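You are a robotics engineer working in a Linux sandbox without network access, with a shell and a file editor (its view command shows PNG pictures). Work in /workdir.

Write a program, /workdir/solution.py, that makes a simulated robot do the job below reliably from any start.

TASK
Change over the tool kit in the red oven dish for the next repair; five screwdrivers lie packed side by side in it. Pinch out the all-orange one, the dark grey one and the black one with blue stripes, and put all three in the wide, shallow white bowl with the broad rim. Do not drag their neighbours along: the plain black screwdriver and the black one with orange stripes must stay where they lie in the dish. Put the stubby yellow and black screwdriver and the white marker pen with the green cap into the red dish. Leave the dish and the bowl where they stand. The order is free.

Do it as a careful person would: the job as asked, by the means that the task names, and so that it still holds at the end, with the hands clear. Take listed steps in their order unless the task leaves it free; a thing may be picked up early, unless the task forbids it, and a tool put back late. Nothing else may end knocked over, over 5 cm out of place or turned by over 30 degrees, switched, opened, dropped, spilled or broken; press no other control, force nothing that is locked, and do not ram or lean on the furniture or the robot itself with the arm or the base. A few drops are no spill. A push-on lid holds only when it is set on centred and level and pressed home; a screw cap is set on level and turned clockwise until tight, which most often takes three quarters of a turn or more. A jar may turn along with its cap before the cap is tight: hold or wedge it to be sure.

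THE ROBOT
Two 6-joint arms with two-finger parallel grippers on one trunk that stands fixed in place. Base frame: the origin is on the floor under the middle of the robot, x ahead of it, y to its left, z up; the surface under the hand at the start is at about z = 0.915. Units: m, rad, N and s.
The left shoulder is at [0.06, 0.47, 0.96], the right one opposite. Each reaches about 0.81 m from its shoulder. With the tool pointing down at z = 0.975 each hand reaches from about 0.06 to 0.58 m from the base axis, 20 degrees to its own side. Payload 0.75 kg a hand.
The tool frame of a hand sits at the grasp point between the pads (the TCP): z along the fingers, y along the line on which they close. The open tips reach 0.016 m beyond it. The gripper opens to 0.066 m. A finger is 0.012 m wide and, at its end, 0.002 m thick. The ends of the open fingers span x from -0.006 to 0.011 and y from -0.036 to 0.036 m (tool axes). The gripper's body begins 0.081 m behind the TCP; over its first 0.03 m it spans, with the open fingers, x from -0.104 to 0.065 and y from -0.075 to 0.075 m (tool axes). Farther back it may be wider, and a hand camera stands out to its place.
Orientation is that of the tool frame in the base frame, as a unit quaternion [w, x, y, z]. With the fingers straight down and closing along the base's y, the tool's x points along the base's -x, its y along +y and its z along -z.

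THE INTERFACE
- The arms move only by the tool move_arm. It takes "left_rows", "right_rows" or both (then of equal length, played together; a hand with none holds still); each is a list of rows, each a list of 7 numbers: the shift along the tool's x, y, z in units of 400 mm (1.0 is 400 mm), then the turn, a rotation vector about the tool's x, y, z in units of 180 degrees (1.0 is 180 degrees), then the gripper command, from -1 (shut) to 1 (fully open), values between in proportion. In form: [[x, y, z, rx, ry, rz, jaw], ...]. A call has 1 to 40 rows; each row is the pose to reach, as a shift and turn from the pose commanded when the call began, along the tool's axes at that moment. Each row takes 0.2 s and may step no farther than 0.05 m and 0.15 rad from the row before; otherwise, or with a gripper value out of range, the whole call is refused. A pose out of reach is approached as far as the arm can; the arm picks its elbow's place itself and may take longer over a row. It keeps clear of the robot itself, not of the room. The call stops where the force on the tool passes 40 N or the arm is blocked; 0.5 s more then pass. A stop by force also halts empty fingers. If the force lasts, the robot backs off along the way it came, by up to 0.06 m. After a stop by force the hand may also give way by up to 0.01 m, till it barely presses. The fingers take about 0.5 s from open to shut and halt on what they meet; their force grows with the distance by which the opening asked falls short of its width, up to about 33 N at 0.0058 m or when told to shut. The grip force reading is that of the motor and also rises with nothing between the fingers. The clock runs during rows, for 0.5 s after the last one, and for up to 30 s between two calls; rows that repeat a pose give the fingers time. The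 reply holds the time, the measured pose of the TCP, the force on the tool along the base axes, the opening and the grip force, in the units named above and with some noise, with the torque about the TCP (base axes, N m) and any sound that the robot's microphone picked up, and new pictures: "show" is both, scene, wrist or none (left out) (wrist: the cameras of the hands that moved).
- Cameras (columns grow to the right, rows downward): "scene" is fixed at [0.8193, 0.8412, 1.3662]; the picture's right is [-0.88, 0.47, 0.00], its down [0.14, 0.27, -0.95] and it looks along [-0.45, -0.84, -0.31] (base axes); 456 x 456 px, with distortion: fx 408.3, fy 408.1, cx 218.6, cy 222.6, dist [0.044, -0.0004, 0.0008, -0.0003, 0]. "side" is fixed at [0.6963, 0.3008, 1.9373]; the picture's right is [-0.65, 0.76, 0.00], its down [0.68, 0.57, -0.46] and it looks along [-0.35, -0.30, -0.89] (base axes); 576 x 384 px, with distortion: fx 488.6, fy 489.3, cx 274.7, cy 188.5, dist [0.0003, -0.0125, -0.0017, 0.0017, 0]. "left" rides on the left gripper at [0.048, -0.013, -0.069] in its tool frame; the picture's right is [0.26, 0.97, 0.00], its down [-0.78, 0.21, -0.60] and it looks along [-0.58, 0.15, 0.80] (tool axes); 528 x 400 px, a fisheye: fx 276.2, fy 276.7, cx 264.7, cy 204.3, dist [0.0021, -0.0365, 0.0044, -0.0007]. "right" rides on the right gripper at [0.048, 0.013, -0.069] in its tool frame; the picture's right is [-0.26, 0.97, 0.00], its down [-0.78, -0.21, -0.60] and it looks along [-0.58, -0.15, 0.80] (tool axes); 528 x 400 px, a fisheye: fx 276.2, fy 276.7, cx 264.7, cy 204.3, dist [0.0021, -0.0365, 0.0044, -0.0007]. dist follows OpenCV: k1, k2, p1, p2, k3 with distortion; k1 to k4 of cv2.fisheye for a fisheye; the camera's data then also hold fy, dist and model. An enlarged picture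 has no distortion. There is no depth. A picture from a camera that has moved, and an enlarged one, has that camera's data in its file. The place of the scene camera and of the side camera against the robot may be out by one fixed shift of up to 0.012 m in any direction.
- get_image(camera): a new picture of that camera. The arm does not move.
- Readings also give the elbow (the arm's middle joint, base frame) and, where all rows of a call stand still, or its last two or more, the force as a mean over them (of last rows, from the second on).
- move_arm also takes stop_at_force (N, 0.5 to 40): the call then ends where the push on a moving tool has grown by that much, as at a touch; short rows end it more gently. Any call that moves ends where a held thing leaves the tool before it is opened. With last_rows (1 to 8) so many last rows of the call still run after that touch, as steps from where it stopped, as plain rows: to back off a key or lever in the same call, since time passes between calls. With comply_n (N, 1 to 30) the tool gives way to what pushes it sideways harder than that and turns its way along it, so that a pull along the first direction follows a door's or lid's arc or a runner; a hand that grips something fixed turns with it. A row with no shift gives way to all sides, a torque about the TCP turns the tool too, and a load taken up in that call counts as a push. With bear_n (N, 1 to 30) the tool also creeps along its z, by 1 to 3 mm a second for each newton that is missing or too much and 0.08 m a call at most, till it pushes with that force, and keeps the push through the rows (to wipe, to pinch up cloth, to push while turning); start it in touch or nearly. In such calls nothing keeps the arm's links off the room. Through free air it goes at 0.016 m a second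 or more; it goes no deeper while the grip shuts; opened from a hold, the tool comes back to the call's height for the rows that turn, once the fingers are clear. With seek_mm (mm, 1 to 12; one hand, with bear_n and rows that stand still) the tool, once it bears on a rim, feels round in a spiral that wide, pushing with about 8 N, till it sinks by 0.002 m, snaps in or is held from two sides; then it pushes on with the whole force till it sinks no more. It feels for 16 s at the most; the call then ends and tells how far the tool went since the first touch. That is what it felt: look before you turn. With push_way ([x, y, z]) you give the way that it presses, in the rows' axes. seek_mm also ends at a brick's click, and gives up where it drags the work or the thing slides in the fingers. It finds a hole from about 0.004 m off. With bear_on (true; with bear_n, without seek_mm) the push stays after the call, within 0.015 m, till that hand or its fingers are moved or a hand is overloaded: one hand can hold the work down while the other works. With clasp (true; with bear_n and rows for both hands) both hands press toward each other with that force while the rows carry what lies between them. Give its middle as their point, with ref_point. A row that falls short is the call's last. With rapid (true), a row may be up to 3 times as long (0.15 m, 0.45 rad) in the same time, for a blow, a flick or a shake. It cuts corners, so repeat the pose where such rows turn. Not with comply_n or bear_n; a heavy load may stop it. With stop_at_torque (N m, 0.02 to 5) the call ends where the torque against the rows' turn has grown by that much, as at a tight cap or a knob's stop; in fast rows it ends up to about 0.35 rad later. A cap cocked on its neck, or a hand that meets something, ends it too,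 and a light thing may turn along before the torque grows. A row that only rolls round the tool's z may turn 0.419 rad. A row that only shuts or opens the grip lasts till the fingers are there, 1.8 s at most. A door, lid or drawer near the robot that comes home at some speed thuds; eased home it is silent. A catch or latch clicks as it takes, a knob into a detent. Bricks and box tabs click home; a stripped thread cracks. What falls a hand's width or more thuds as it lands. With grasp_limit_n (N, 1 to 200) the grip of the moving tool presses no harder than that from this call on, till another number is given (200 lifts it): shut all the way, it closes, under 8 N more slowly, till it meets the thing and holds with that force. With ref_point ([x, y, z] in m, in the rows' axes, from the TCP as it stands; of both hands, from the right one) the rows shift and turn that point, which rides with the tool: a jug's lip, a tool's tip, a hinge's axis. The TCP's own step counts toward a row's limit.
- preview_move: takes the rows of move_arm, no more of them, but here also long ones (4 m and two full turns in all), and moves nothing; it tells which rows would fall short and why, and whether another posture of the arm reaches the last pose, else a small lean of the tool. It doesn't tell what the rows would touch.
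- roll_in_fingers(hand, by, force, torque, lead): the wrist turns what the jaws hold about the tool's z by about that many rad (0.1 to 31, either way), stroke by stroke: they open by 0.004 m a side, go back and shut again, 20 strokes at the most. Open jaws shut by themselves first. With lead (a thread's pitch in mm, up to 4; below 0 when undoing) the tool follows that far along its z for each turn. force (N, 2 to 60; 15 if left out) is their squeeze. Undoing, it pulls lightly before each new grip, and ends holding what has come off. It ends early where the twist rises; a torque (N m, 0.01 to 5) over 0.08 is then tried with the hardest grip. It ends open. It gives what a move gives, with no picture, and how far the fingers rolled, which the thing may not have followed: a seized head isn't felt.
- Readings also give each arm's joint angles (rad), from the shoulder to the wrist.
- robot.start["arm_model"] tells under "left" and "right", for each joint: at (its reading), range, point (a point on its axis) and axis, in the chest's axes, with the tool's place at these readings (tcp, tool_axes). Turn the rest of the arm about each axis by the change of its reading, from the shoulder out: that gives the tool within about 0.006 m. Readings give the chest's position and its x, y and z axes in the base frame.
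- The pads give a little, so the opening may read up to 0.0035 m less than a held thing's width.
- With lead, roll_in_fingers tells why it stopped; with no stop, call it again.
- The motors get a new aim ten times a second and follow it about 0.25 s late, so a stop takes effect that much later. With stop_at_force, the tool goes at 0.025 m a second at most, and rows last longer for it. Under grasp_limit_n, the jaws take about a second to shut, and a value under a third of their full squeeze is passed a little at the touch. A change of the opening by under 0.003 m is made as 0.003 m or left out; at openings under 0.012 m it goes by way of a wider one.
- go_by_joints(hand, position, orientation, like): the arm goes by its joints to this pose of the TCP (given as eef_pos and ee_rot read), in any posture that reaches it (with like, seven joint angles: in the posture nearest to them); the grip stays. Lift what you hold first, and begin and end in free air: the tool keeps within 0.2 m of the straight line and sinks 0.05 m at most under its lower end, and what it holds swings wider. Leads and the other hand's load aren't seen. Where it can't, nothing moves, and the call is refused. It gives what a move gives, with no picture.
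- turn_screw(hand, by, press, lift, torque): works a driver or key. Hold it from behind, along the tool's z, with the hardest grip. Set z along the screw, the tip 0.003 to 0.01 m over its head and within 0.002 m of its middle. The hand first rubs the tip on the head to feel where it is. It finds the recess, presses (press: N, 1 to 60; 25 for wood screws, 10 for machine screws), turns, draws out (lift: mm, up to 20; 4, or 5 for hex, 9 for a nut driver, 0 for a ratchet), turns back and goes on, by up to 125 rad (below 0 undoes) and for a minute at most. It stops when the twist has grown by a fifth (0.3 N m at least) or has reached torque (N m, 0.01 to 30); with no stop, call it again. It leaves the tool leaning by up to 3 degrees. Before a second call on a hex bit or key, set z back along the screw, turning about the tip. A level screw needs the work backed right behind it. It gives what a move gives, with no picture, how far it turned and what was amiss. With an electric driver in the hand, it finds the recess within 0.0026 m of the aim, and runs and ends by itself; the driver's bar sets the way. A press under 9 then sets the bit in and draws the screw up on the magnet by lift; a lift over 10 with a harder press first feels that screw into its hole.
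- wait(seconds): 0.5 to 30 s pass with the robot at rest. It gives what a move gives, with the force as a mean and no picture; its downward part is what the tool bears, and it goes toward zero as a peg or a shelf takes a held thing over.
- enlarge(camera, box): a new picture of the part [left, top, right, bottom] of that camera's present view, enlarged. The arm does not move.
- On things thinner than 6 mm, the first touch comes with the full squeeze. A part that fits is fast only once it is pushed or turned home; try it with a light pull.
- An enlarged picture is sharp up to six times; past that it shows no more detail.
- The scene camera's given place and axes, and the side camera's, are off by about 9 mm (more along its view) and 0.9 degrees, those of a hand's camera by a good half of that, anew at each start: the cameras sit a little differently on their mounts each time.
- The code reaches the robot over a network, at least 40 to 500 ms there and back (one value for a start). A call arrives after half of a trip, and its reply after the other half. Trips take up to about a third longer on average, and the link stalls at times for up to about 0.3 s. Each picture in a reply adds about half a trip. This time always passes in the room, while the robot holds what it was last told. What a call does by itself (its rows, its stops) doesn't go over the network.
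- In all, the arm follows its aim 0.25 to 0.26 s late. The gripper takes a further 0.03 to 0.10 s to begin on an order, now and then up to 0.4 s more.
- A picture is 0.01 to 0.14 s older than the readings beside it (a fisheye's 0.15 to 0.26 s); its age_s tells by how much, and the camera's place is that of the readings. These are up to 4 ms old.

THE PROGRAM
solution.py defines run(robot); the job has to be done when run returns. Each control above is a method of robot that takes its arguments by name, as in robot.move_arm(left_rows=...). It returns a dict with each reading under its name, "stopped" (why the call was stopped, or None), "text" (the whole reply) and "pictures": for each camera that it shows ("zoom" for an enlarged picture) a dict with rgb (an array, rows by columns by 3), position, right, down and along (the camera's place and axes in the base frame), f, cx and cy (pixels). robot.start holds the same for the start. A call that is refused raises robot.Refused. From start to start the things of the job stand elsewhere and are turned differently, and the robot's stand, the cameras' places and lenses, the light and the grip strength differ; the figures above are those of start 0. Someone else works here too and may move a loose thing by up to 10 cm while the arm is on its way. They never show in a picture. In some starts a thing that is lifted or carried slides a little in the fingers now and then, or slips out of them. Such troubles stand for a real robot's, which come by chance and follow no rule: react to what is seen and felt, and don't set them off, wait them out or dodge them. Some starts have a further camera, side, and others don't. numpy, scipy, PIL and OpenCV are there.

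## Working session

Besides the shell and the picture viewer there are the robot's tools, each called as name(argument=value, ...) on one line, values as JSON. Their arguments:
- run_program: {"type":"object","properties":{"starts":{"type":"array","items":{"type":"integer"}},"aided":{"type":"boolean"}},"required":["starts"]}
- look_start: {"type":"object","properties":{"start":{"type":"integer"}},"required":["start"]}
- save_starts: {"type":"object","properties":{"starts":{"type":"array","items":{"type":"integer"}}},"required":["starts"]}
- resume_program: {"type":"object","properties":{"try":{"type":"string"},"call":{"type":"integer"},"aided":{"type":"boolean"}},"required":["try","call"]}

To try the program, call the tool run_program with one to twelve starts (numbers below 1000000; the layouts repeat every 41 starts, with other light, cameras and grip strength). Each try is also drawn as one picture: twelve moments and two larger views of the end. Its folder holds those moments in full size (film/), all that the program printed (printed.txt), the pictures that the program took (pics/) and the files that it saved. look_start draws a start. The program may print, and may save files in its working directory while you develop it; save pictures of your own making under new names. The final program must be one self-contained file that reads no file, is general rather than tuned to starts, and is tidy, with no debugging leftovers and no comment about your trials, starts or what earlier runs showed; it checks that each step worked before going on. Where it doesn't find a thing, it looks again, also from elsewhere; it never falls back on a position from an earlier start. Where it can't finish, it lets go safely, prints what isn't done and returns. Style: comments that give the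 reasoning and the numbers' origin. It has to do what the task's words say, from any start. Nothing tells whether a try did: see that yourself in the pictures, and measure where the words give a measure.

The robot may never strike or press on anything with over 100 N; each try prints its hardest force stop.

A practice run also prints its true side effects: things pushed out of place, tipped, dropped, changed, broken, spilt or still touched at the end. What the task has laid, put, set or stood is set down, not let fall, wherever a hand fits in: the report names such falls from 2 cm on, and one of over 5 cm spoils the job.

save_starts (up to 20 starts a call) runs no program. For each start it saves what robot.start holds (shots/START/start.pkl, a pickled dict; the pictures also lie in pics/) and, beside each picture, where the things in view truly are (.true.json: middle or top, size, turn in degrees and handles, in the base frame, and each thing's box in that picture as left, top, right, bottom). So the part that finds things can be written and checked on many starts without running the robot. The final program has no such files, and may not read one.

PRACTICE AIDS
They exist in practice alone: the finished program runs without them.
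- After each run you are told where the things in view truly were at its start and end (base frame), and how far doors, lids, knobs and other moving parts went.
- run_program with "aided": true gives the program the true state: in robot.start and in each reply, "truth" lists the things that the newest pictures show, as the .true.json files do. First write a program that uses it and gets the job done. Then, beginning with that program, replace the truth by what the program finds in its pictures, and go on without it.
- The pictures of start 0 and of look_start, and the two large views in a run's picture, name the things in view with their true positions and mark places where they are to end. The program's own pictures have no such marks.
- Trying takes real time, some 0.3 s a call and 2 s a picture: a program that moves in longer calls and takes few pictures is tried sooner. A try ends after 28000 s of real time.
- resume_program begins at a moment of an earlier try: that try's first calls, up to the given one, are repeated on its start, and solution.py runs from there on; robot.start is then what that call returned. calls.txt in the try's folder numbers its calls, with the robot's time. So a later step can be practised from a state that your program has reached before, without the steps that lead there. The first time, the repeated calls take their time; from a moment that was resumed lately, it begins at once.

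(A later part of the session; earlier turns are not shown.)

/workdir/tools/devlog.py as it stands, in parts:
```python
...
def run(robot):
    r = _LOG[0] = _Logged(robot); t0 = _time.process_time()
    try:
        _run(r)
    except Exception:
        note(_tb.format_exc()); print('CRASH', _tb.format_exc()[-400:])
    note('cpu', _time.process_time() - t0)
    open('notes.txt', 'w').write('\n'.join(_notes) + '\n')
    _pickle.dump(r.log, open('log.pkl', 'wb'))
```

run_program(starts=[108,110,112,114,116,118,119,120,122,124], aided=true)

```text
start 108: the program ran to its end; ended at 226 s after 149 calls; force stops 0; side effects: none; picture: runs/011_start108/film.png
truly, at the start (base frame, m): grey cross-head screwdriver middle [0.382, 0.08, 0.936], turned -90.0 degrees; pasta bowl middle [0.685, 0.071, 0.937], turned 4.0 degrees; black and blue cross-head screwdriver middle [0.45, 0.07, 0.937], turned -90.0 degrees; orange flat screwdriver middle [0.347, 0.085, 0.935], turned -90.0 degrees; stubby screwdriver middle [0.615, -0.138, 0.931], turned 144.0 degrees; oven dish middle [0.38, 0.07, 0.945], turned -90.0 degrees; marker pen middle [0.393, 0.405, 0.924], turned 165.0 degrees; plain black flat screwdriver middle [0.312, 0.08, 0.936], turned -90.0 degrees; black and orange flat screwdriver middle [0.416, 0.072, 0.935], turned -90.0 degrees; beach towel middle [0.393, -0.698, 0.878], its own corners [[0.208, -0.113, 0.871], [0.209, -1.04, 0.552], [0.548, -1.206, 0.836], [0.865, -0.353, 0.918]], 70% lying open; multimeter dial middle [0.579, 0.37, 0.95], turned to -60.0 degrees (shut -60.0, open 60.0); red probe middle [0.589, 0.295, 0.921], turned -180.0 degrees; multimeter middle [0.6, 0.37, 0.93], turned -90.0 degrees
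truly, at the end (base frame, m): grey cross-head screwdriver middle [0.653, 0.1, 0.951], turned 118.0 degrees; pasta bowl middle [0.685, 0.072, 0.937], turned 4.0 degrees; black and blue cross-head screwdriver middle [0.673, 0.128, 0.954], turned 118.0 degrees; orange flat screwdriver middle [0.632, 0.083, 0.953], turned 119.0 degrees; stubby screwdriver middle [0.382, -0.012, 0.935], turned -90.0 degrees; oven dish middle [0.38, 0.07, 0.945], turned -90.0 degrees; marker pen middle [0.371, 0.121, 0.929], turned 90.0 degrees; plain black flat screwdriver middle [0.303, 0.08, 0.934], turned -89.0 degrees; black and orange flat screwdriver middle [0.464, 0.07, 0.933], turned -84.0 degrees; red probe middle [0.589, 0.295, 0.921], turned -180.0 degrees; multimeter dial middle [0.579, 0.37, 0.95], turned to -60.0 degrees (shut -60.0, open 60.0); multimeter middle [0.6, 0.37, 0.93], turned -90.0 degrees; beach towel middle [0.393, -0.698, 0.878], its own corners [[0.208, -0.113, 0.871], [0.209, -1.04, 0.552], [0.548, -1.206, 0.836], [0.865, -0.353, 0.918]], 70% lying open; red test lead middle [0.717, 0.266, 0.917]; black probe middle [0.589, 0.445, 0.921], turned 180.0 degrees
truly, parts that move: multimeter dial turns from -60 (shut) to 60 (open) degrees: -60 at the start, -60 to -60 on the way, -60 at the end

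start 110: the program ran to its end; ended at 174 s after 117 calls; force stops 0; side effects: none; picture: runs/011_start110/film.png
truly, at the start (base frame, m): grey cross-head screwdriver middle [0.382, -0.12, 0.936], turned -90.0 degrees; pasta bowl middle [0.677, -0.149, 0.937], turned 91.0 degrees; black and blue cross-head screwdriver middle [0.45, -0.13, 0.937], turned -90.0 degrees; orange flat screwdriver middle [0.347, -0.115, 0.935], turned -90.0 degrees; stubby screwdriver middle [0.642, -0.336, 0.931], turned -99.0 degrees; oven dish middle [0.38, -0.13, 0.945], turned -90.0 degrees; marker pen middle [0.287, 0.122, 0.924], turned -139.0 degrees; plain black flat screwdriver middle [0.312, -0.12, 0.936], turned -90.0 degrees; black and orange flat screwdriver middle [0.416, -0.128, 0.935], turned -90.0 degrees; long cross-head screwdriver middle [0.528, 0.513, 0.928], turned -87.0 degrees; probe thermometer middle [0.575, 0.505, 0.923], turned -90.0 degrees; black probe middle [0.589, 0.245, 0.921], turned 180.0 degrees; teaspoon middle [0.56, 0.72, 0.922], turned -2.0 degrees
truly, at the end (base frame, m): grey cross-head screwdriver middle [0.668, -0.2, 0.952], turned -129.0 degrees; pasta bowl middle [0.675, -0.151, 0.937], turned 90.0 degrees; black and blue cross-head screwdriver middle [0.64, -0.186, 0.954], turned -130.0 degrees; orange flat screwdriver middle [0.627, -0.151, 0.951], turned -133.0 degrees; stubby screwdriver middle [0.373, -0.208, 0.935], turned -87.0 degrees; oven dish middle [0.38, -0.13, 0.945], turned -90.0 degrees; marker pen middle [0.351, -0.082, 0.93], turned -90.0 degrees; plain black flat screwdriver middle [0.317, -0.121, 0.934], turned -84.0 degrees; black and orange flat screwdriver middle [0.421, -0.128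, 0.933], turned -90.0 degrees; red probe middle [0.589, 0.095, 0.921], turned -180.0 degrees; multimeter dial middle [0.579, 0.17, 0.95], turned to -60.0 degrees (shut -60.0, open 60.0); multimeter middle [0.6, 0.17, 0.93], turned -90.0 degrees; black probe middle [0.589, 0.245, 0.921], turned 180.0 degrees; red test lead middle [0.717, 0.066, 0.917]
truly, parts that move: multimeter dial turns from -60 (shut) to 60 (open) degrees: -60 at the start, -60 to -60 on the way, -60 at the end

start 112: the program ran to its end; ended at 259 s after 155 calls; force stops 4, the hardest at 40 N; side effects: oven dish was pushed out of place; pasta bowl was pushed out of place; picture: runs/011_start112/film.png
truly, at the start (base frame, m): grey cross-head screwdriver middle [0.382, 0.08, 0.936], turned -90.0 degrees; pasta bowl middle [0.653, 0.051, 0.937], turned 93.0 degrees; black and blue cross-head screwdriver middle [0.45, 0.07, 0.937], turned -90.0 degrees; orange flat screwdriver middle [0.347, 0.085, 0.935], turned -90.0 degrees; stubby screwdriver middle [0.576, -0.163, 0.931], turned -8.0 degrees; oven dish middle [0.38, 0.07, 0.945], turned -90.0 degrees; marker pen middle [0.288, 0.35, 0.924], turned 41.0 degrees; plain black flat screwdriver middle [0.312, 0.08, 0.936], turned -90.0 degrees; black and orange flat screwdriver middle [0.416, 0.072, 0.935], turned -90.0 degrees; multimeter dial middle [0.579, 0.37, 0.95], turned to -60.0 degrees (shut -60.0, open 60.0); red probe middle [0.589, 0.295, 0.921], turned -180.0 degrees; multimeter middle [0.6, 0.37, 0.93], turned -90.0 degrees
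truly, at the end (base frame, m): grey cross-head screwdriver middle [0.609, 0.155, 0.934], turned 148.0 degrees; pasta bowl middle [0.773, -0.02, 0.937], turned 97.0 degrees; black and blue cross-head screwdriver middle [0.724, -0.028, 0.953], turned -169.0 degrees; orange flat screwdriver middle [0.74, -0.056, 0.95], turned -169.0 degrees; stubby screwdriver middle [0.526, 0.036, 0.935], turned 63.0 degrees; oven dish middle [0.546, 0.063, 0.945], turned -131.0 degrees; marker pen middle [0.58, 0.104, 0.948], turned -42.0 degrees; plain black flat screwdriver middle [0.489, 0.125, 0.934], turned -131.0 degrees; black and orange flat screwdriver middle [0.572, 0.035, 0.933], turned -120.0 degrees; red probe middle [0.589, 0.295, 0.921], turned -180.0 degrees; multimeter dial middle [0.579, 0.37, 0.95], turned to -60.0 degrees (shut -60.0, open 60.0); multimeter middle [0.6, 0.37, 0.93], turned -90.0 degrees; red test lead middle [0.717, 0.266, 0.917]; black probe middle [0.589, 0.445, 0.921], turned 180.0 degrees; black test lead middle [0.717, 0.473, 0.917]; beach towel middle [0.393, -0.698, 0.878], its own corners [[0.208, -0.113, 0.871], [0.209, -1.04, 0.552], [0.547, -1.206, 0.836], [0.865, -0.353, 0.918]], 70% lying open
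truly, parts that move: multimeter dial turns from -60 (shut) to 60 (open) degrees: -60 at the start, -60 to -60 on the way, -60 at the end

start 114: the program ran to its end; ended at 173 s after 118 calls; force stops 0; side effects: none; picture: runs/011_start114/film.png
truly, at the start (base frame, m): grey cross-head screwdriver middle [0.382, -0.12, 0.936], turned -90.0 degrees; pasta bowl middle [0.73, -0.143, 0.937], turned -84.0 degrees; black and blue cross-head screwdriver middle [0.45, -0.13, 0.937], turned -90.0 degrees; orange flat screwdriver middle [0.347, -0.115, 0.935], turned -90.0 degrees; stubby screwdriver middle [0.701, -0.315, 0.931], turned -28.0 degrees; oven dish middle [0.38, -0.13, 0.945], turned -90.0 degrees; marker pen middle [0.404, 0.236, 0.924], turned -63.0 degrees; plain black flat screwdriver middle [0.312, -0.12, 0.936], turned -90.0 degrees; black and orange flat screwdriver middle [0.416, -0.128, 0.935], turned -90.0 degrees; long cross-head screwdriver middle [0.528, 0.513, 0.928], turned -87.0 degrees; probe thermometer middle [0.575, 0.505, 0.923], turned -90.0 degrees; teaspoon middle [0.56, 0.72, 0.922], turned -2.0 degrees; black probe middle [0.589, 0.245, 0.921], turned 180.0 degrees
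truly, at the end (base frame, m): grey cross-head screwdriver middle [0.688, -0.16, 0.952], turned -128.0 degrees; pasta bowl middle [0.73, -0.143, 0.937], turned -84.0 degrees; black and blue cross-head screwdriver middle [0.702, -0.189, 0.954], turned -129.0 degrees; orange flat screwdriver middle [0.679, -0.12, 0.959], turned -143.0 degrees; stubby screwdriver middle [0.345, -0.19, 0.935], turned -92.0 degrees; oven dish middle [0.38, -0.13, 0.945], turned -90.0 degrees; marker pen middle [0.369, -0.063, 0.93], turned 89.0 degrees; plain black flat screwdriver middle [0.305, -0.12, 0.934], turned -90.0 degrees; black and orange flat screwdriver middle [0.407, -0.128, 0.933], turned -90.0 degrees; red probe middle [0.589, 0.095, 0.921], turned -180.0 degrees; multimeter dial middle [0.579, 0.17, 0.95], turned to -60.0 degrees (shut -60.0, open 60.0); multimeter middle [0.6, 0.17, 0.93], turned -90.0 degrees; black probe middle [0.589, 0.245, 0.921], turned 180.0 degrees; red test lead middle [0.717, 0.066, 0.917]
truly, parts that move: multimeter dial turns from -60 (shut) to 60 (open) degrees: -60 at the start, -60 to -60 on the way, -60 at the end

start 116: the program ran to its end; ended at 211 s after 130 calls; force stops 0; side effects: none; picture: runs/011_start116/film.png
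truly, at the start (base frame, m): grey cross-head screwdriver middle [0.432, -0.07, 0.936], turned -90.0 degrees; pasta bowl middle [0.697, -0.106, 0.937], turned 73.0 degrees; black and blue cross-head screwdriver middle [0.5, -0.08, 0.937], turned -90.0 degrees; orange flat screwdriver middle [0.397, -0.065, 0.935], turned -90.0 degrees; stubby screwdriver middle [0.604, -0.322, 0.931], turned -120.0 degrees; oven dish middle [0.43, -0.08, 0.945], turned -90.0 degrees; marker pen middle [0.47, 0.207, 0.924], turned 41.0 degrees; plain black flat screwdriver middle [0.362, -0.07, 0.936], turned -90.0 degrees; black and orange flat screwdriver middle [0.466, -0.078, 0.935], turned -90.0 degrees; multimeter dial middle [0.629, 0.22, 0.95], turned to -60.0 degrees (shut -60.0, open 60.0); red probe middle [0.639, 0.145, 0.921], turned -180.0 degrees
truly, at the end (base frame, m): grey cross-head screwdriver middle [0.421, -0.074, 0.934], turned -93.0 degrees; pasta bowl middle [0.697, -0.106, 0.937], turned 73.0 degrees; black and blue cross-head screwdriver middle [0.679, -0.152, 0.953], turned -118.0 degrees; orange flat screwdriver middle [0.664, -0.117, 0.949], turned -118.0 degrees; stubby screwdriver middle [0.386, -0.157, 0.935], turned 114.0 degrees; oven dish middle [0.43, -0.08, 0.945], turned -90.0 degrees; marker pen middle [0.414, 0.033, 0.93], turned -180.0 degrees; plain black flat screwdriver middle [0.355, -0.07, 0.934], turned -90.0 degrees; black and orange flat screwdriver middle [0.449, -0.08, 0.933], turned -100.0 degrees; red probe middle [0.639, 0.145, 0.921], turned -180.0 degrees; multimeter dial middle [0.629, 0.22, 0.95], turned to -60.0 degrees (shut -60.0, open 60.0); multimeter middle [0.65, 0.22, 0.93], turned -90.0 degrees; centre left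 drawer middle [0.487, 0.182, 0.752], slid to 0.0 (shut 0.0, open 0.42); black probe middle [0.639, 0.295, 0.921], turned 180.0 degrees; centre right drawer middle [0.487, -0.241, 0.752], slid to 0.0 (shut 0.0, open 0.42)
truly, parts that move: multimeter dial turns from -60 (shut) to 60 (open) degrees: -60 at the start, -60 to -60 on the way, -60 at the end; centre left drawer slides from 0 (shut) to 420 (open) mm: 0 at the start, 0 to 0 on the way, 0 at the end; centre right drawer slides from 0 (shut) to 420 (open) mm: 0 at the start, 0 to 0 on the way, 0 at the end

start 118: the program ran to its end; ended at 223 s after 116 calls; force stops 0; side effects: none; picture: runs/011_start118/film.png
truly, at the start (base frame, m): grey cross-head screwdriver middle [0.432, -0.07, 0.936], turned -90.0 degrees; pasta bowl middle [0.67, -0.08, 0.937], turned -90.0 degrees; black and blue cross-head screwdriver middle [0.5, -0.08, 0.937], turned -90.0 degrees; orange flat screwdriver middle [0.397, -0.065, 0.935], turned -90.0 degrees; stubby screwdriver middle [0.52, -0.322, 0.931], turned -165.0 degrees; oven dish middle [0.43, -0.08, 0.945], turned -90.0 degrees; marker pen middle [0.359, 0.202, 0.924], turned -111.0 degrees; plain black flat screwdriver middle [0.362, -0.07, 0.936], turned -90.0 degrees; black and orange flat screwdriver middle [0.466, -0.078, 0.935], turned -90.0 degrees; long cross-head screwdriver middle [0.578, 0.563, 0.928], turned -87.0 degrees; probe thermometer middle [0.625, 0.555, 0.923], turned -90.0 degrees
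truly, at the end (base frame, m): grey cross-head screwdriver middle [0.684, -0.126, 0.952], turned -105.0 degrees; pasta bowl middle [0.67, -0.08, 0.937], turned -90.0 degrees; black and blue cross-head screwdriver middle [0.654, -0.125, 0.953], turned -105.0 degrees; orange flat screwdriver middle [0.634, -0.093, 0.952], turned -106.0 degrees; stubby screwdriver middle [0.406, -0.139, 0.935], turned -105.0 degrees; oven dish middle [0.43, -0.08, 0.945], turned -90.0 degrees; marker pen middle [0.421, -0.013, 0.93], turned 91.0 degrees; plain black flat screwdriver middle [0.369, -0.07, 0.934], turned -90.0 degrees; black and orange flat screwdriver middle [0.47, -0.078, 0.933], turned -93.0 degrees; red probe middle [0.639, 0.145, 0.921], turned -180.0 degrees; multimeter dial middle [0.629, 0.22, 0.95], turned to -60.0 degrees (shut -60.0, open 60.0); multimeter middle [0.65, 0.22, 0.93], turned -90.0 degrees; centre left drawer middle [0.487, 0.182, 0.752], slid to 0.0 (shut 0.0, open 0.42); black probe middle [0.639, 0.295, 0.921], turned 180.0 degrees; red test lead middle [0.767, 0.116, 0.917]
truly, parts that move: multimeter dial turns from -60 (shut) to 60 (open) degrees: -60 at the start, -60 to -60 on the way, -60 at the end; centre left drawer slides from 0 (shut) to 420 (open) mm: 0 at the start, 0 to 0 on the way, 0 at the end; centre right drawer slides from 0 (shut) to 420 (open) mm: 0 at the start, 0 to 0 on the way, 0 at the end

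start 119: the program ran to its end; ended at 208 s after 143 calls; force stops 0; side effects: none; picture: runs/011_start119/film.png
truly, at the start (base frame, m): grey cross-head screwdriver middle [0.482, -0.12, 0.936], turned -90.0 degrees; pasta bowl middle [0.72, -0.13, 0.937], turned -90.0 degrees; black and blue cross-head screwdriver middle [0.55, -0.13, 0.937], turned -90.0 degrees; orange flat screwdriver middle [0.447, -0.115, 0.935], turned -90.0 degrees; stubby screwdriver middle [0.772, -0.293, 0.931], turned 155.0 degrees; oven dish middle [0.48, -0.13, 0.945], turned -90.0 degrees; marker pen middle [0.412, 0.203, 0.924], turned 147.0 degrees; plain black flat screwdriver middle [0.412, -0.12, 0.936], turned -90.0 degrees; black and orange flat screwdriver middle [0.516, -0.128, 0.935], turned -90.0 degrees
truly, at the end (base frame, m): grey cross-head screwdriver middle [0.712, -0.176, 0.951], turned -128.0 degrees; pasta bowl middle [0.72, -0.13, 0.937], turned -90.0 degrees; black and blue cross-head screwdriver middle [0.681, -0.165, 0.954], turned -129.0 degrees; orange flat screwdriver middle [0.678, -0.123, 0.954], turned -132.0 degrees; stubby screwdriver middle [0.464, -0.189, 0.935], turned 106.0 degrees; oven dish middle [0.48, -0.13, 0.945], turned -90.0 degrees; marker pen middle [0.465, -0.084, 0.93], turned -90.0 degrees; plain black flat screwdriver middle [0.405, -0.12, 0.934], turned -90.0 degrees; black and orange flat screwdriver middle [0.508, -0.128, 0.933], turned -91.0 degrees; multimeter dial middle [0.679, 0.17, 0.95], turned to -60.0 degrees (shut -60.0, open 60.0); red probe middle [0.689, 0.095, 0.921], turned -180.0 degrees; multimeter middle [0.7, 0.17, 0.93], turned -90.0 degrees; centre left drawer middle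 [0.537, 0.132, 0.752], slid to 0.0 (shut 0.0, open 0.42); black probe middle [0.689, 0.245, 0.921], turned 180.0 degrees; red test lead middle [0.817, 0.066, 0.917]
truly, parts that move: multimeter dial turns from -60 (shut) to 60 (open) degrees: -60 at the start, -60 to -60 on the way, -60 at the end; centre left drawer slides from 0 (shut) to 420 (open) mm: 0 at the start, 0 to 0 on the way, 0 at the end; centre right drawer slides from 0 (shut) to 420 (open) mm: 0 at the start, 0 to 0 on the way, 0 at the end; outer right drawer slides from 0 (shut) to 420 (open) mm: 0 at the start, 0 to 0 on the way, 0 at the end

start 120: the program ran to its end; ended at 218 s after 124 calls; force stops 0; side effects: none; picture: runs/011_start120/film.png
truly, at the start (base frame, m): grey cross-head screwdriver middle [0.432, -0.07, 0.936], turned -90.0 degrees; pasta bowl middle [0.687, -0.078, 0.937], turned -86.0 degrees; black and blue cross-head screwdriver middle [0.5, -0.08, 0.937], turned -90.0 degrees; orange flat screwdriver middle [0.397, -0.065, 0.935], turned -90.0 degrees; stubby screwdriver middle [0.678, -0.305, 0.931], turned -127.0 degrees; oven dish middle [0.43, -0.08, 0.945], turned -90.0 degrees; marker pen middle [0.483, 0.299, 0.924], turned -56.0 degrees; plain black flat screwdriver middle [0.362, -0.07, 0.936], turned -90.0 degrees; black and orange flat screwdriver middle [0.466, -0.078, 0.935], turned -90.0 degrees; multimeter dial middle [0.629, 0.22, 0.95], turned to -60.0 degrees (shut -60.0, open 60.0); red probe middle [0.639, 0.145, 0.921], turned -180.0 degrees
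truly, at the end (base frame, m): grey cross-head screwdriver middle [0.647, -0.104, 0.952], turned -179.0 degrees; pasta bowl middle [0.687, -0.078, 0.937], turned -86.0 degrees; black and blue cross-head screwdriver middle [0.638, -0.071, 0.953], turned 178.0 degrees; orange flat screwdriver middle [0.653, -0.043, 0.95], turned 179.0 degrees; stubby screwdriver middle [0.411, -0.16, 0.935], turned -88.0 degrees; oven dish middle [0.43, -0.08, 0.945], turned -90.0 degrees; marker pen middle [0.405, -0.028, 0.93], turned -89.0 degrees; plain black flat screwdriver middle [0.354, -0.07, 0.934], turned -90.0 degrees; black and orange flat screwdriver middle [0.459, -0.078, 0.933], turned -89.0 degrees; red probe middle [0.639, 0.145, 0.921], turned -180.0 degrees; multimeter dial middle [0.629, 0.22, 0.95], turned to -60.0 degrees (shut -60.0, open 60.0); multimeter middle [0.65, 0.22, 0.93], turned -90.0 degrees; centre left drawer middle [0.487, 0.182, 0.752], slid to 0.0 (shut 0.0, open 0.42); black probe middle [0.639, 0.295, 0.921], turned 180.0 degrees; red test lead middle [0.767, 0.116, 0.917]
truly, parts that move: multimeter dial turns from -60 (shut) to 60 (open) degrees: -60 at the start, -60 to -60 on the way, -60 at the end; centre left drawer slides from 0 (shut) to 420 (open) mm: 0 at the start, 0 to 0 on the way, 0 at the end; centre right drawer slides from 0 (shut) to 420 (open) mm: 0 at the start, 0 to 0 on the way, 0 at the end

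start 122: the program ran to its end; ended at 174 s after 121 calls; force stops 0; side effects: none; picture: runs/011_start122/film.png
truly, at the start (base frame, m): grey cross-head screwdriver middle [0.382, -0.02, 0.936], turned -90.0 degrees; pasta bowl middle [0.648, -0.038, 0.937], turned 101.0 degrees; black and blue cross-head screwdriver middle [0.45, -0.03, 0.937], turned -90.0 degrees; orange flat screwdriver middle [0.347, -0.015, 0.935], turned -90.0 degrees; stubby screwdriver middle [0.558, -0.24, 0.931], turned -126.0 degrees; oven dish middle [0.38, -0.03, 0.945], turned -90.0 degrees; marker pen middle [0.449, 0.349, 0.924], turned 84.0 degrees; plain black flat screwdriver middle [0.312, -0.02, 0.936], turned -90.0 degrees; black and orange flat screwdriver middle [0.416, -0.028, 0.935], turned -90.0 degrees; multimeter dial middle [0.579, 0.27, 0.95], turned to -60.0 degrees (shut -60.0, open 60.0); red probe middle [0.589, 0.195, 0.921], turned -180.0 degrees; multimeter middle [0.6, 0.27, 0.93], turned -90.0 degrees; centre right drawer middle [0.437, -0.191, 0.752], slid to 0.0 (shut 0.0, open 0.42)
truly, at the end (base frame, m): grey cross-head screwdriver middle [0.616, -0.08, 0.952], turned -162.0 degrees; pasta bowl middle [0.646, -0.044, 0.937], turned 103.0 degrees; black and blue cross-head screwdriver middle [0.595, -0.043, 0.953], turned -169.0 degrees; orange flat screwdriver middle [0.614, -0.009, 0.954], turned -172.0 degrees; stubby screwdriver middle [0.362, -0.09, 0.935], turned -90.0 degrees; oven dish middle [0.38, -0.03, 0.945], turned -90.0 degrees; marker pen middle [0.354, 0.038, 0.93], turned 88.0 degrees; plain black flat screwdriver middle [0.297, -0.021, 0.934], turned -90.0 degrees; black and orange flat screwdriver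 middle [0.407, -0.028, 0.933], turned -90.0 degrees; red probe middle [0.589, 0.195, 0.921], turned -180.0 degrees; multimeter dial middle [0.579, 0.27, 0.95], turned to -60.0 degrees (shut -60.0, open 60.0); multimeter middle [0.6, 0.27, 0.93], turned -90.0 degrees; black probe middle [0.589, 0.345, 0.921], turned 180.0 degrees; red test lead middle [0.717, 0.166, 0.917]
truly, parts that move: multimeter dial turns from -60 (shut) to 60 (open) degrees: -60 at the start, -60 to -60 on the way, -60 at the end; centre right drawer slides from 0 (shut) to 420 (open) mm: 0 at the start, 0 to 0 on the way, 0 at the end; centre left drawer slides from 0 (shut) to 420 (open) mm: 0 at the start, 0 to 0 on the way, 0 at the end

start 124: the program ran to its end; ended at 196 s after 115 calls; force stops 0; side effects: none; picture: runs/011_start124/film.png
truly, at the start (base frame, m): grey cross-head screwdriver middle [0.382, -0.02, 0.936], turned -90.0 degrees; pasta bowl middle [0.62, -0.03, 0.937], turned -90.0 degrees; black and blue cross-head screwdriver middle [0.45, -0.03, 0.937], turned -90.0 degrees; orange flat screwdriver middle [0.347, -0.015, 0.935], turned -90.0 degrees; stubby screwdriver middle [0.548, -0.272, 0.931], turned -163.0 degrees; oven dish middle [0.38, -0.03, 0.945], turned -90.0 degrees; marker pen middle [0.377, 0.315, 0.924], turned 47.0 degrees; plain black flat screwdriver middle [0.312, -0.02, 0.936], turned -90.0 degrees; black and orange flat screwdriver middle [0.416, -0.028, 0.935], turned -90.0 degrees; multimeter dial middle [0.579, 0.27, 0.95], turned to -60.0 degrees (shut -60.0, open 60.0); red probe middle [0.589, 0.195, 0.921], turned -180.0 degrees; multimeter middle [0.6, 0.27, 0.93], turned -90.0 degrees; black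 probe middle [0.589, 0.345, 0.921], turned 180.0 degrees
truly, at the end (base frame, m): grey cross-head screwdriver middle [0.58, -0.055, 0.952], turned -113.0 degrees; pasta bowl middle [0.622, -0.027, 0.937], turned -90.0 degrees; black and blue cross-head screwdriver middle [0.604, -0.073, 0.953], turned -113.0 degrees; orange flat screwdriver middle [0.638, -0.068, 0.949], turned -113.0 degrees; stubby screwdriver middle [0.359, -0.09, 0.935], turned -90.0 degrees; oven dish middle [0.38, -0.03, 0.945], turned -90.0 degrees; marker pen middle [0.356, 0.032, 0.93], turned 88.0 degrees; plain black flat screwdriver middle [0.318, -0.021, 0.934], turned -85.0 degrees; black and orange flat screwdriver middle [0.421, -0.028, 0.933], turned -90.0 degrees; red probe middle [0.589, 0.195, 0.921], turned -180.0 degrees; multimeter dial middle [0.579, 0.27, 0.95], turned to -60.0 degrees (shut -60.0, open 60.0); multimeter middle [0.6, 0.27, 0.93], turned -90.0 degrees; black probe middle [0.589, 0.345, 0.921], turned 180.0 degrees; red test lead middle [0.717, 0.166, 0.917]
truly, parts that move: multimeter dial turns from -60 (shut) to 60 (open) degrees: -60 at the start, -60 to -60 on the way, -60 at the end
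```

```bash
cd /workdir; grep -E "MOVEDLATE|DISHM|BOWLM|STOP|Trace|Error|!!" runs/011*/notes.txt | sed 's/notes.txt//; s/runs.011_//' | cut -c1-150
```

```text
start110/: 44 INHAND!! over grey 0.0042 [ 0.0061  0.0019 -0.0081] -131.0000 17
start110/: 47 INHAND!! down grey 0.0042 [ 0.0058  0.0013 -0.0069] -130.0000 19
start112/: 49 DISHMOVED [ 0.128  -0.005  -0.6109]
start112/: 49 BOWLMOVED [ 0.086 -0.043]
start112/: 49 INHAND!! over grey 0.0084 [-0.0139 -0.0039  0.0143] 159.0000 82
start112/: 54 STOP move_arm stopped in row 4 (left hand): the force on the tool passed its limit at 40 N (the readings are from after the stop); the c
start112/: 56 STOP move_arm stopped in row 4 (left hand): the force on the tool passed its limit at 40 N (the readings are from after the stop); the c
start112/: 59 STOP move_arm stopped in row 4 (left hand): the force on the tool passed its limit at 40 N (the readings are from after the stop); the c
start112/: 61 DISHMOVED [ 0.038  -0.002  -0.1047]
start112/: 61 BOWLMOVED [ 0.034 -0.025]
start112/: 61 INHAND!! down grey 0.0040 [ 0.0065 -0.0149 -0.0098] -168.0000 68
start112/: 82 INHAND!! lifted orange 0.0044 [-0.0029 -0.0112 -0.0029] -132.0000 29
start112/: 87 INHAND!! over orange 0.0044 [-0.0061 -0.0098  0.0053] -162.0000 21
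start112/: 90 INHAND!! down orange 0.0044 [-0.0048 -0.0068  0.0052] -161.0000 21
start112/:104 STOP move_arm stopped in row 1 (right hand): the force on the tool passed its limit at 40 N (the readings are from after the stop); the 
start112/:128 MOVEDLATE [0.0628 0.0337 0.    ]
start112/:150 INHAND!! down pen 0.0120 [-0.0116  0.0029 -0.0192] -41.0000 22
start114/: 43 INHAND!! over grey 0.0041 [ 0.0056 -0.0046 -0.0037] -127.0000 48
start114/: 66 INHAND!! over orange 0.0046 [ 0.0071 -0.0041 -0.0047] -137.0000 56
start114/: 69 INHAND!! down orange 0.0046 [ 0.006  -0.0052 -0.0049] -136.0000 57
start116/: 39 INHAND!! lifted grey 0.0000 [0.0126 0.0035 0.0176] -92.0000 30
start116/: 42 INHAND!! over grey 0.0000 [-0.0321  0.2701 -0.0216] -92.0000 30
start116/: 48 BOWLMOVED [ 0.001 -0.004]
start116/: 48 INHAND!! down grey 0.0000 [-0.022   0.2735 -0.1267] -92.0000 30
start116/: 53 BOWLMOVED [-0.001  0.004]
start116/:123 INHAND!! down pen 0.0155 [ 0.0038 -0.0032  0.0071] -180.0000 12
start119/: 91 INHAND!! over stubby 0.0042 [ 0.0057 -0.0002  0.0082] 108.0000 21
start122/: 56 BOWLMOVED [-0.002 -0.006]
start122/: 70 INHAND!! lifted orange 0.0044 [0.0046 0.0051 0.0047] -90.0000 28
start124/: 23 BOWLMOVED [0.002 0.003]
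```

```bash
cd /workdir && ls -la . src tools && wc -l src/*.py tools/*.py && cat src/a_head.py
```

```text
.:
total 84
drwxr-xr-x 10 agent agent  4096 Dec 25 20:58 .
drwxr-xr-x 22 root  root   4096 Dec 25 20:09 ..
drwxr-xr-x  2 agent agent  4096 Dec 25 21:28 __pycache__
drwxr-xr-x  2 agent agent  4096 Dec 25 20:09 pics
drwxr-xr-x 30 agent agent  4096 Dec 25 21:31 runs
drwxr-xr-x 52 agent agent  4096 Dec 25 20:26 shots
-rw-r--r--  1 agent agent 39462 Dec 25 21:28 solution.py
drwxr-xr-x  2 agent agent  4096 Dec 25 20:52 src
drwxr-xr-x  3 agent agent  4096 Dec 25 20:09 start0
drwxr-xr-x  2 agent agent  4096 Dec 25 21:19 tools
drwxr-xr-x  2 agent agent  4096 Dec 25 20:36 view

src:
total 48
drwxr-xr-x  2 agent agent  4096 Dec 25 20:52 .
drwxr-xr-x 10 agent agent  4096 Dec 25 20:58 ..
-rw-r--r--  1 agent agent  4526 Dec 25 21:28 a_head.py
-rw-r--r--  1 agent agent  6660 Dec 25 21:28 b_view.py
-rw-r--r--  1 agent agent  7425 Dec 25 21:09 d_arm.py
-rw-r--r--  1 agent agent 12332 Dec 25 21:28 e_plan.py

tools:
total 88
drwxr-xr-x  2 agent agent 4096 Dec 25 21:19 .
drwxr-xr-x 10 agent agent 4096 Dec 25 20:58 ..
-rw-r--r--  1 agent agent 1969 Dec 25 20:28 base.py
-rwxr-xr-x  1 agent agent  255 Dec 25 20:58 build.sh
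-rw-r--r--  1 agent agent 2388 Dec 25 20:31 cam.py
-rw-r--r--  1 agent agent 1091 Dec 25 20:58 devlog.py
-rw-r--r--  1 agent agent 1585 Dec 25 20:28 e1.py
-rw-r--r--  1 agent agent 2307 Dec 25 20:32 e2.py
-rw-r--r--  1 agent agent 1329 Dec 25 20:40 e3.py
-rw-r--r--  1 agent agent 4000 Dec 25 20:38 fing.py
-rw-r--r--  1 agent agent 1111 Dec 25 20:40 kin.py
-rw-r--r--  1 agent agent  450 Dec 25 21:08 lib.py
-rw-r--r--  1 agent agent  611 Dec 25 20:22 mont.py
-rw-r--r--  1 agent agent 1660 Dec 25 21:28 plan_test.py
-rw-r--r--  1 agent agent 2668 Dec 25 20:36 rim.py
-rw-r--r--  1 agent agent  933 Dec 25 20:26 s2.py
-rw-r--r--  1 agent agent  575 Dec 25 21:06 show.py
-rw-r--r--  1 agent agent  634 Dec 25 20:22 summ.py
-rw-r--r--  1 agent agent 6699 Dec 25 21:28 t1.py
-rw-r--r--  1 agent agent  858 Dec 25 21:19 t2.py
-rw-r--r--  1 agent agent  729 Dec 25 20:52 truth.py
  123 src/a_head.py
  131 src/b_view.py
  136 src/d_arm.py
  249 src/e_plan.py
   34 tools/base.py
   43 tools/cam.py
   30 tools/devlog.py
   22 tools/e1.py
   39 tools/e2.py
   22 tools/e3.py
   64 tools/fing.py
   23 tools/kin.py
   10 tools/lib.py
   11 tools/mont.py
   14 tools/plan_test.py
   40 tools/rim.py
   10 tools/s2.py
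   10 tools/show.py
   13 tools/summ.py
   98 tools/t1.py
   13 tools/t2.py
   10 tools/truth.py
 1145 total
"""Change over the tool kit in the red oven dish."""
from dataclasses import dataclass

import cv2
import numpy as np
from scipy.spatial.transform import Rotation

# ----------------------------------------------------------------------------------------------
# The things.  All sizes (m) are the things' own, measured on enlarged pictures of them.
# ----------------------------------------------------------------------------------------------

TOP = 0.915                         # the work top, as the robot's description gives it
DISH_HALF = np.array([0.1463, 0.1063])      # inner edge of the red rim: half length, half width
DISH_CORNER = 0.032                 # corner radius of that edge
DISH_RIM = TOP + 0.060
DISH_FLOOR = TOP + 0.006
BOWL_RADIUS = 0.114
BOWL_RIM = TOP + 0.045
BOWL_PROFILE = ([0.049, 0.082, BOWL_RADIUS], [TOP + 0.008, TOP + 0.0405, BOWL_RIM])  # radius, z


@dataclass(frozen=True)
class Kind:
    """A round, long thing.  Stations run along its axis from the butt (0) to the tip."""
    name: str
    stations: tuple
    radii: tuple
    balance: float      # station of the centre of mass
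    grips: tuple        # (station, cost) of the places where it can be pinched

    @property
    def length(self):
        return self.stations[-1]

    def radius(self, station):
        return np.interp(station, self.stations, self.radii)


def screwdriver(name, length, handle, radius, grips):
    # All handles have one outline: butt, ribbed grip, waist and collar; then comes the shaft.
    along = handle * np.array([0, 0.10, 0.55, 0.78, 0.90, 1.0])
    across = radius * np.array([0.65, 1, 1, 0.68, 0.85, 0.5])
    return Kind(name, (*along, handle + 1e-4, length), (*across, 0.0028, 0.0028),
                0.35 * handle + 0.16 * length, tuple((handle * at, cost) for at, cost in grips))


LONG_GRIPS = ((1.16, 0), (0.76, 4), (0.48, 5), (0.22, 5))
ORANGE = screwdriver("all-orange screwdriver", 0.140, 0.085, 0.014, LONG_GRIPS)
GREY = screwdriver("dark grey screwdriver", 0.170, 0.095, 0.015, LONG_GRIPS)
BLUE = screwdriver("black screwdriver with blue stripes", 0.200, 0.100, 0.016, LONG_GRIPS)
BLACK = screwdriver("plain black screwdriver", 0.170, 0.095, 0.015, LONG_GRIPS)
STRIPED = screwdriver("black screwdriver with orange stripes", 0.195, 0.100, 0.014, LONG_GRIPS)
STUBBY = screwdriver("stubby yellow and black screwdriver", 0.090, 0.055, 0.016,
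                     ((0.38, 0), (1.28, 4)))
PEN = Kind("marker pen", (0, 0.0865, 0.0885, 0.135), (0.0085, 0.0085, 0.009, 0.009), 0.070,
           ((0.068, 0), (0.048, 2), (0.028, 5)))


@dataclass
class Lie:
    """How a thing lies: the middle of its butt end, and the unit vector from there to its tip."""
    butt: np.ndarray
    axis: np.ndarray

    def at(self, station):
        return self.butt + np.multiply.outer(station, self.axis)


# ----------------------------------------------------------------------------------------------
# Geometry
# ----------------------------------------------------------------------------------------------

UP = np.array([0.0, 0.0, 1.0])
DOWNWARD = np.diag([-1.0, 1.0, -1.0])       # the tool's axes with the fingers straight down


def unit(v):
    return v / (np.linalg.norm(v, axis=-1, keepdims=True) + 1e-12)


def wrap(angle):
    return (angle + np.pi) % (2 * np.pi) - np.pi


def turn(rotvec):
    return Rotation.from_rotvec(rotvec).as_matrix()


def rotvec(matrix):
    return Rotation.from_matrix(matrix).as_rotvec()


def euler(order, *angles):
    return Rotation.from_euler(order, np.stack(np.broadcast_arrays(*angles), -1)).as_matrix()


def direction(heading, slope=0.0):
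    heading, slope = np.broadcast_arrays(heading, slope)
    return np.stack([np.cos(heading) * np.cos(slope), np.sin(heading) * np.cos(slope),
                     np.sin(slope)], -1)


def heading_of(v):
    return np.arctan2(v[..., 1], v[..., 0])


def grid(*axes):
    """Every combination of the values, as one flat array for each axis."""
    return [a.ravel() for a in np.meshgrid(*axes, indexing="ij")]


def in_dish_axes(dish, xy):
    """Points along and across the dish, which stands at dish = (x, y, heading)."""
    c, s = np.cos(dish[2]), np.sin(dish[2])
    return (xy[..., :2] - dish[:2]) @ np.array([[c, -s], [s, c]])


def outside_rim(dish, xy):
    """Distance of points from the inner edge of the dish's rim; below 0 inside."""
    q = np.abs(in_dish_axes(dish, xy)) - DISH_HALF + DISH_CORNER
    return np.linalg.norm(np.maximum(q, 0), axis=-1) + np.minimum(q.max(-1), 0) - DISH_CORNER
```

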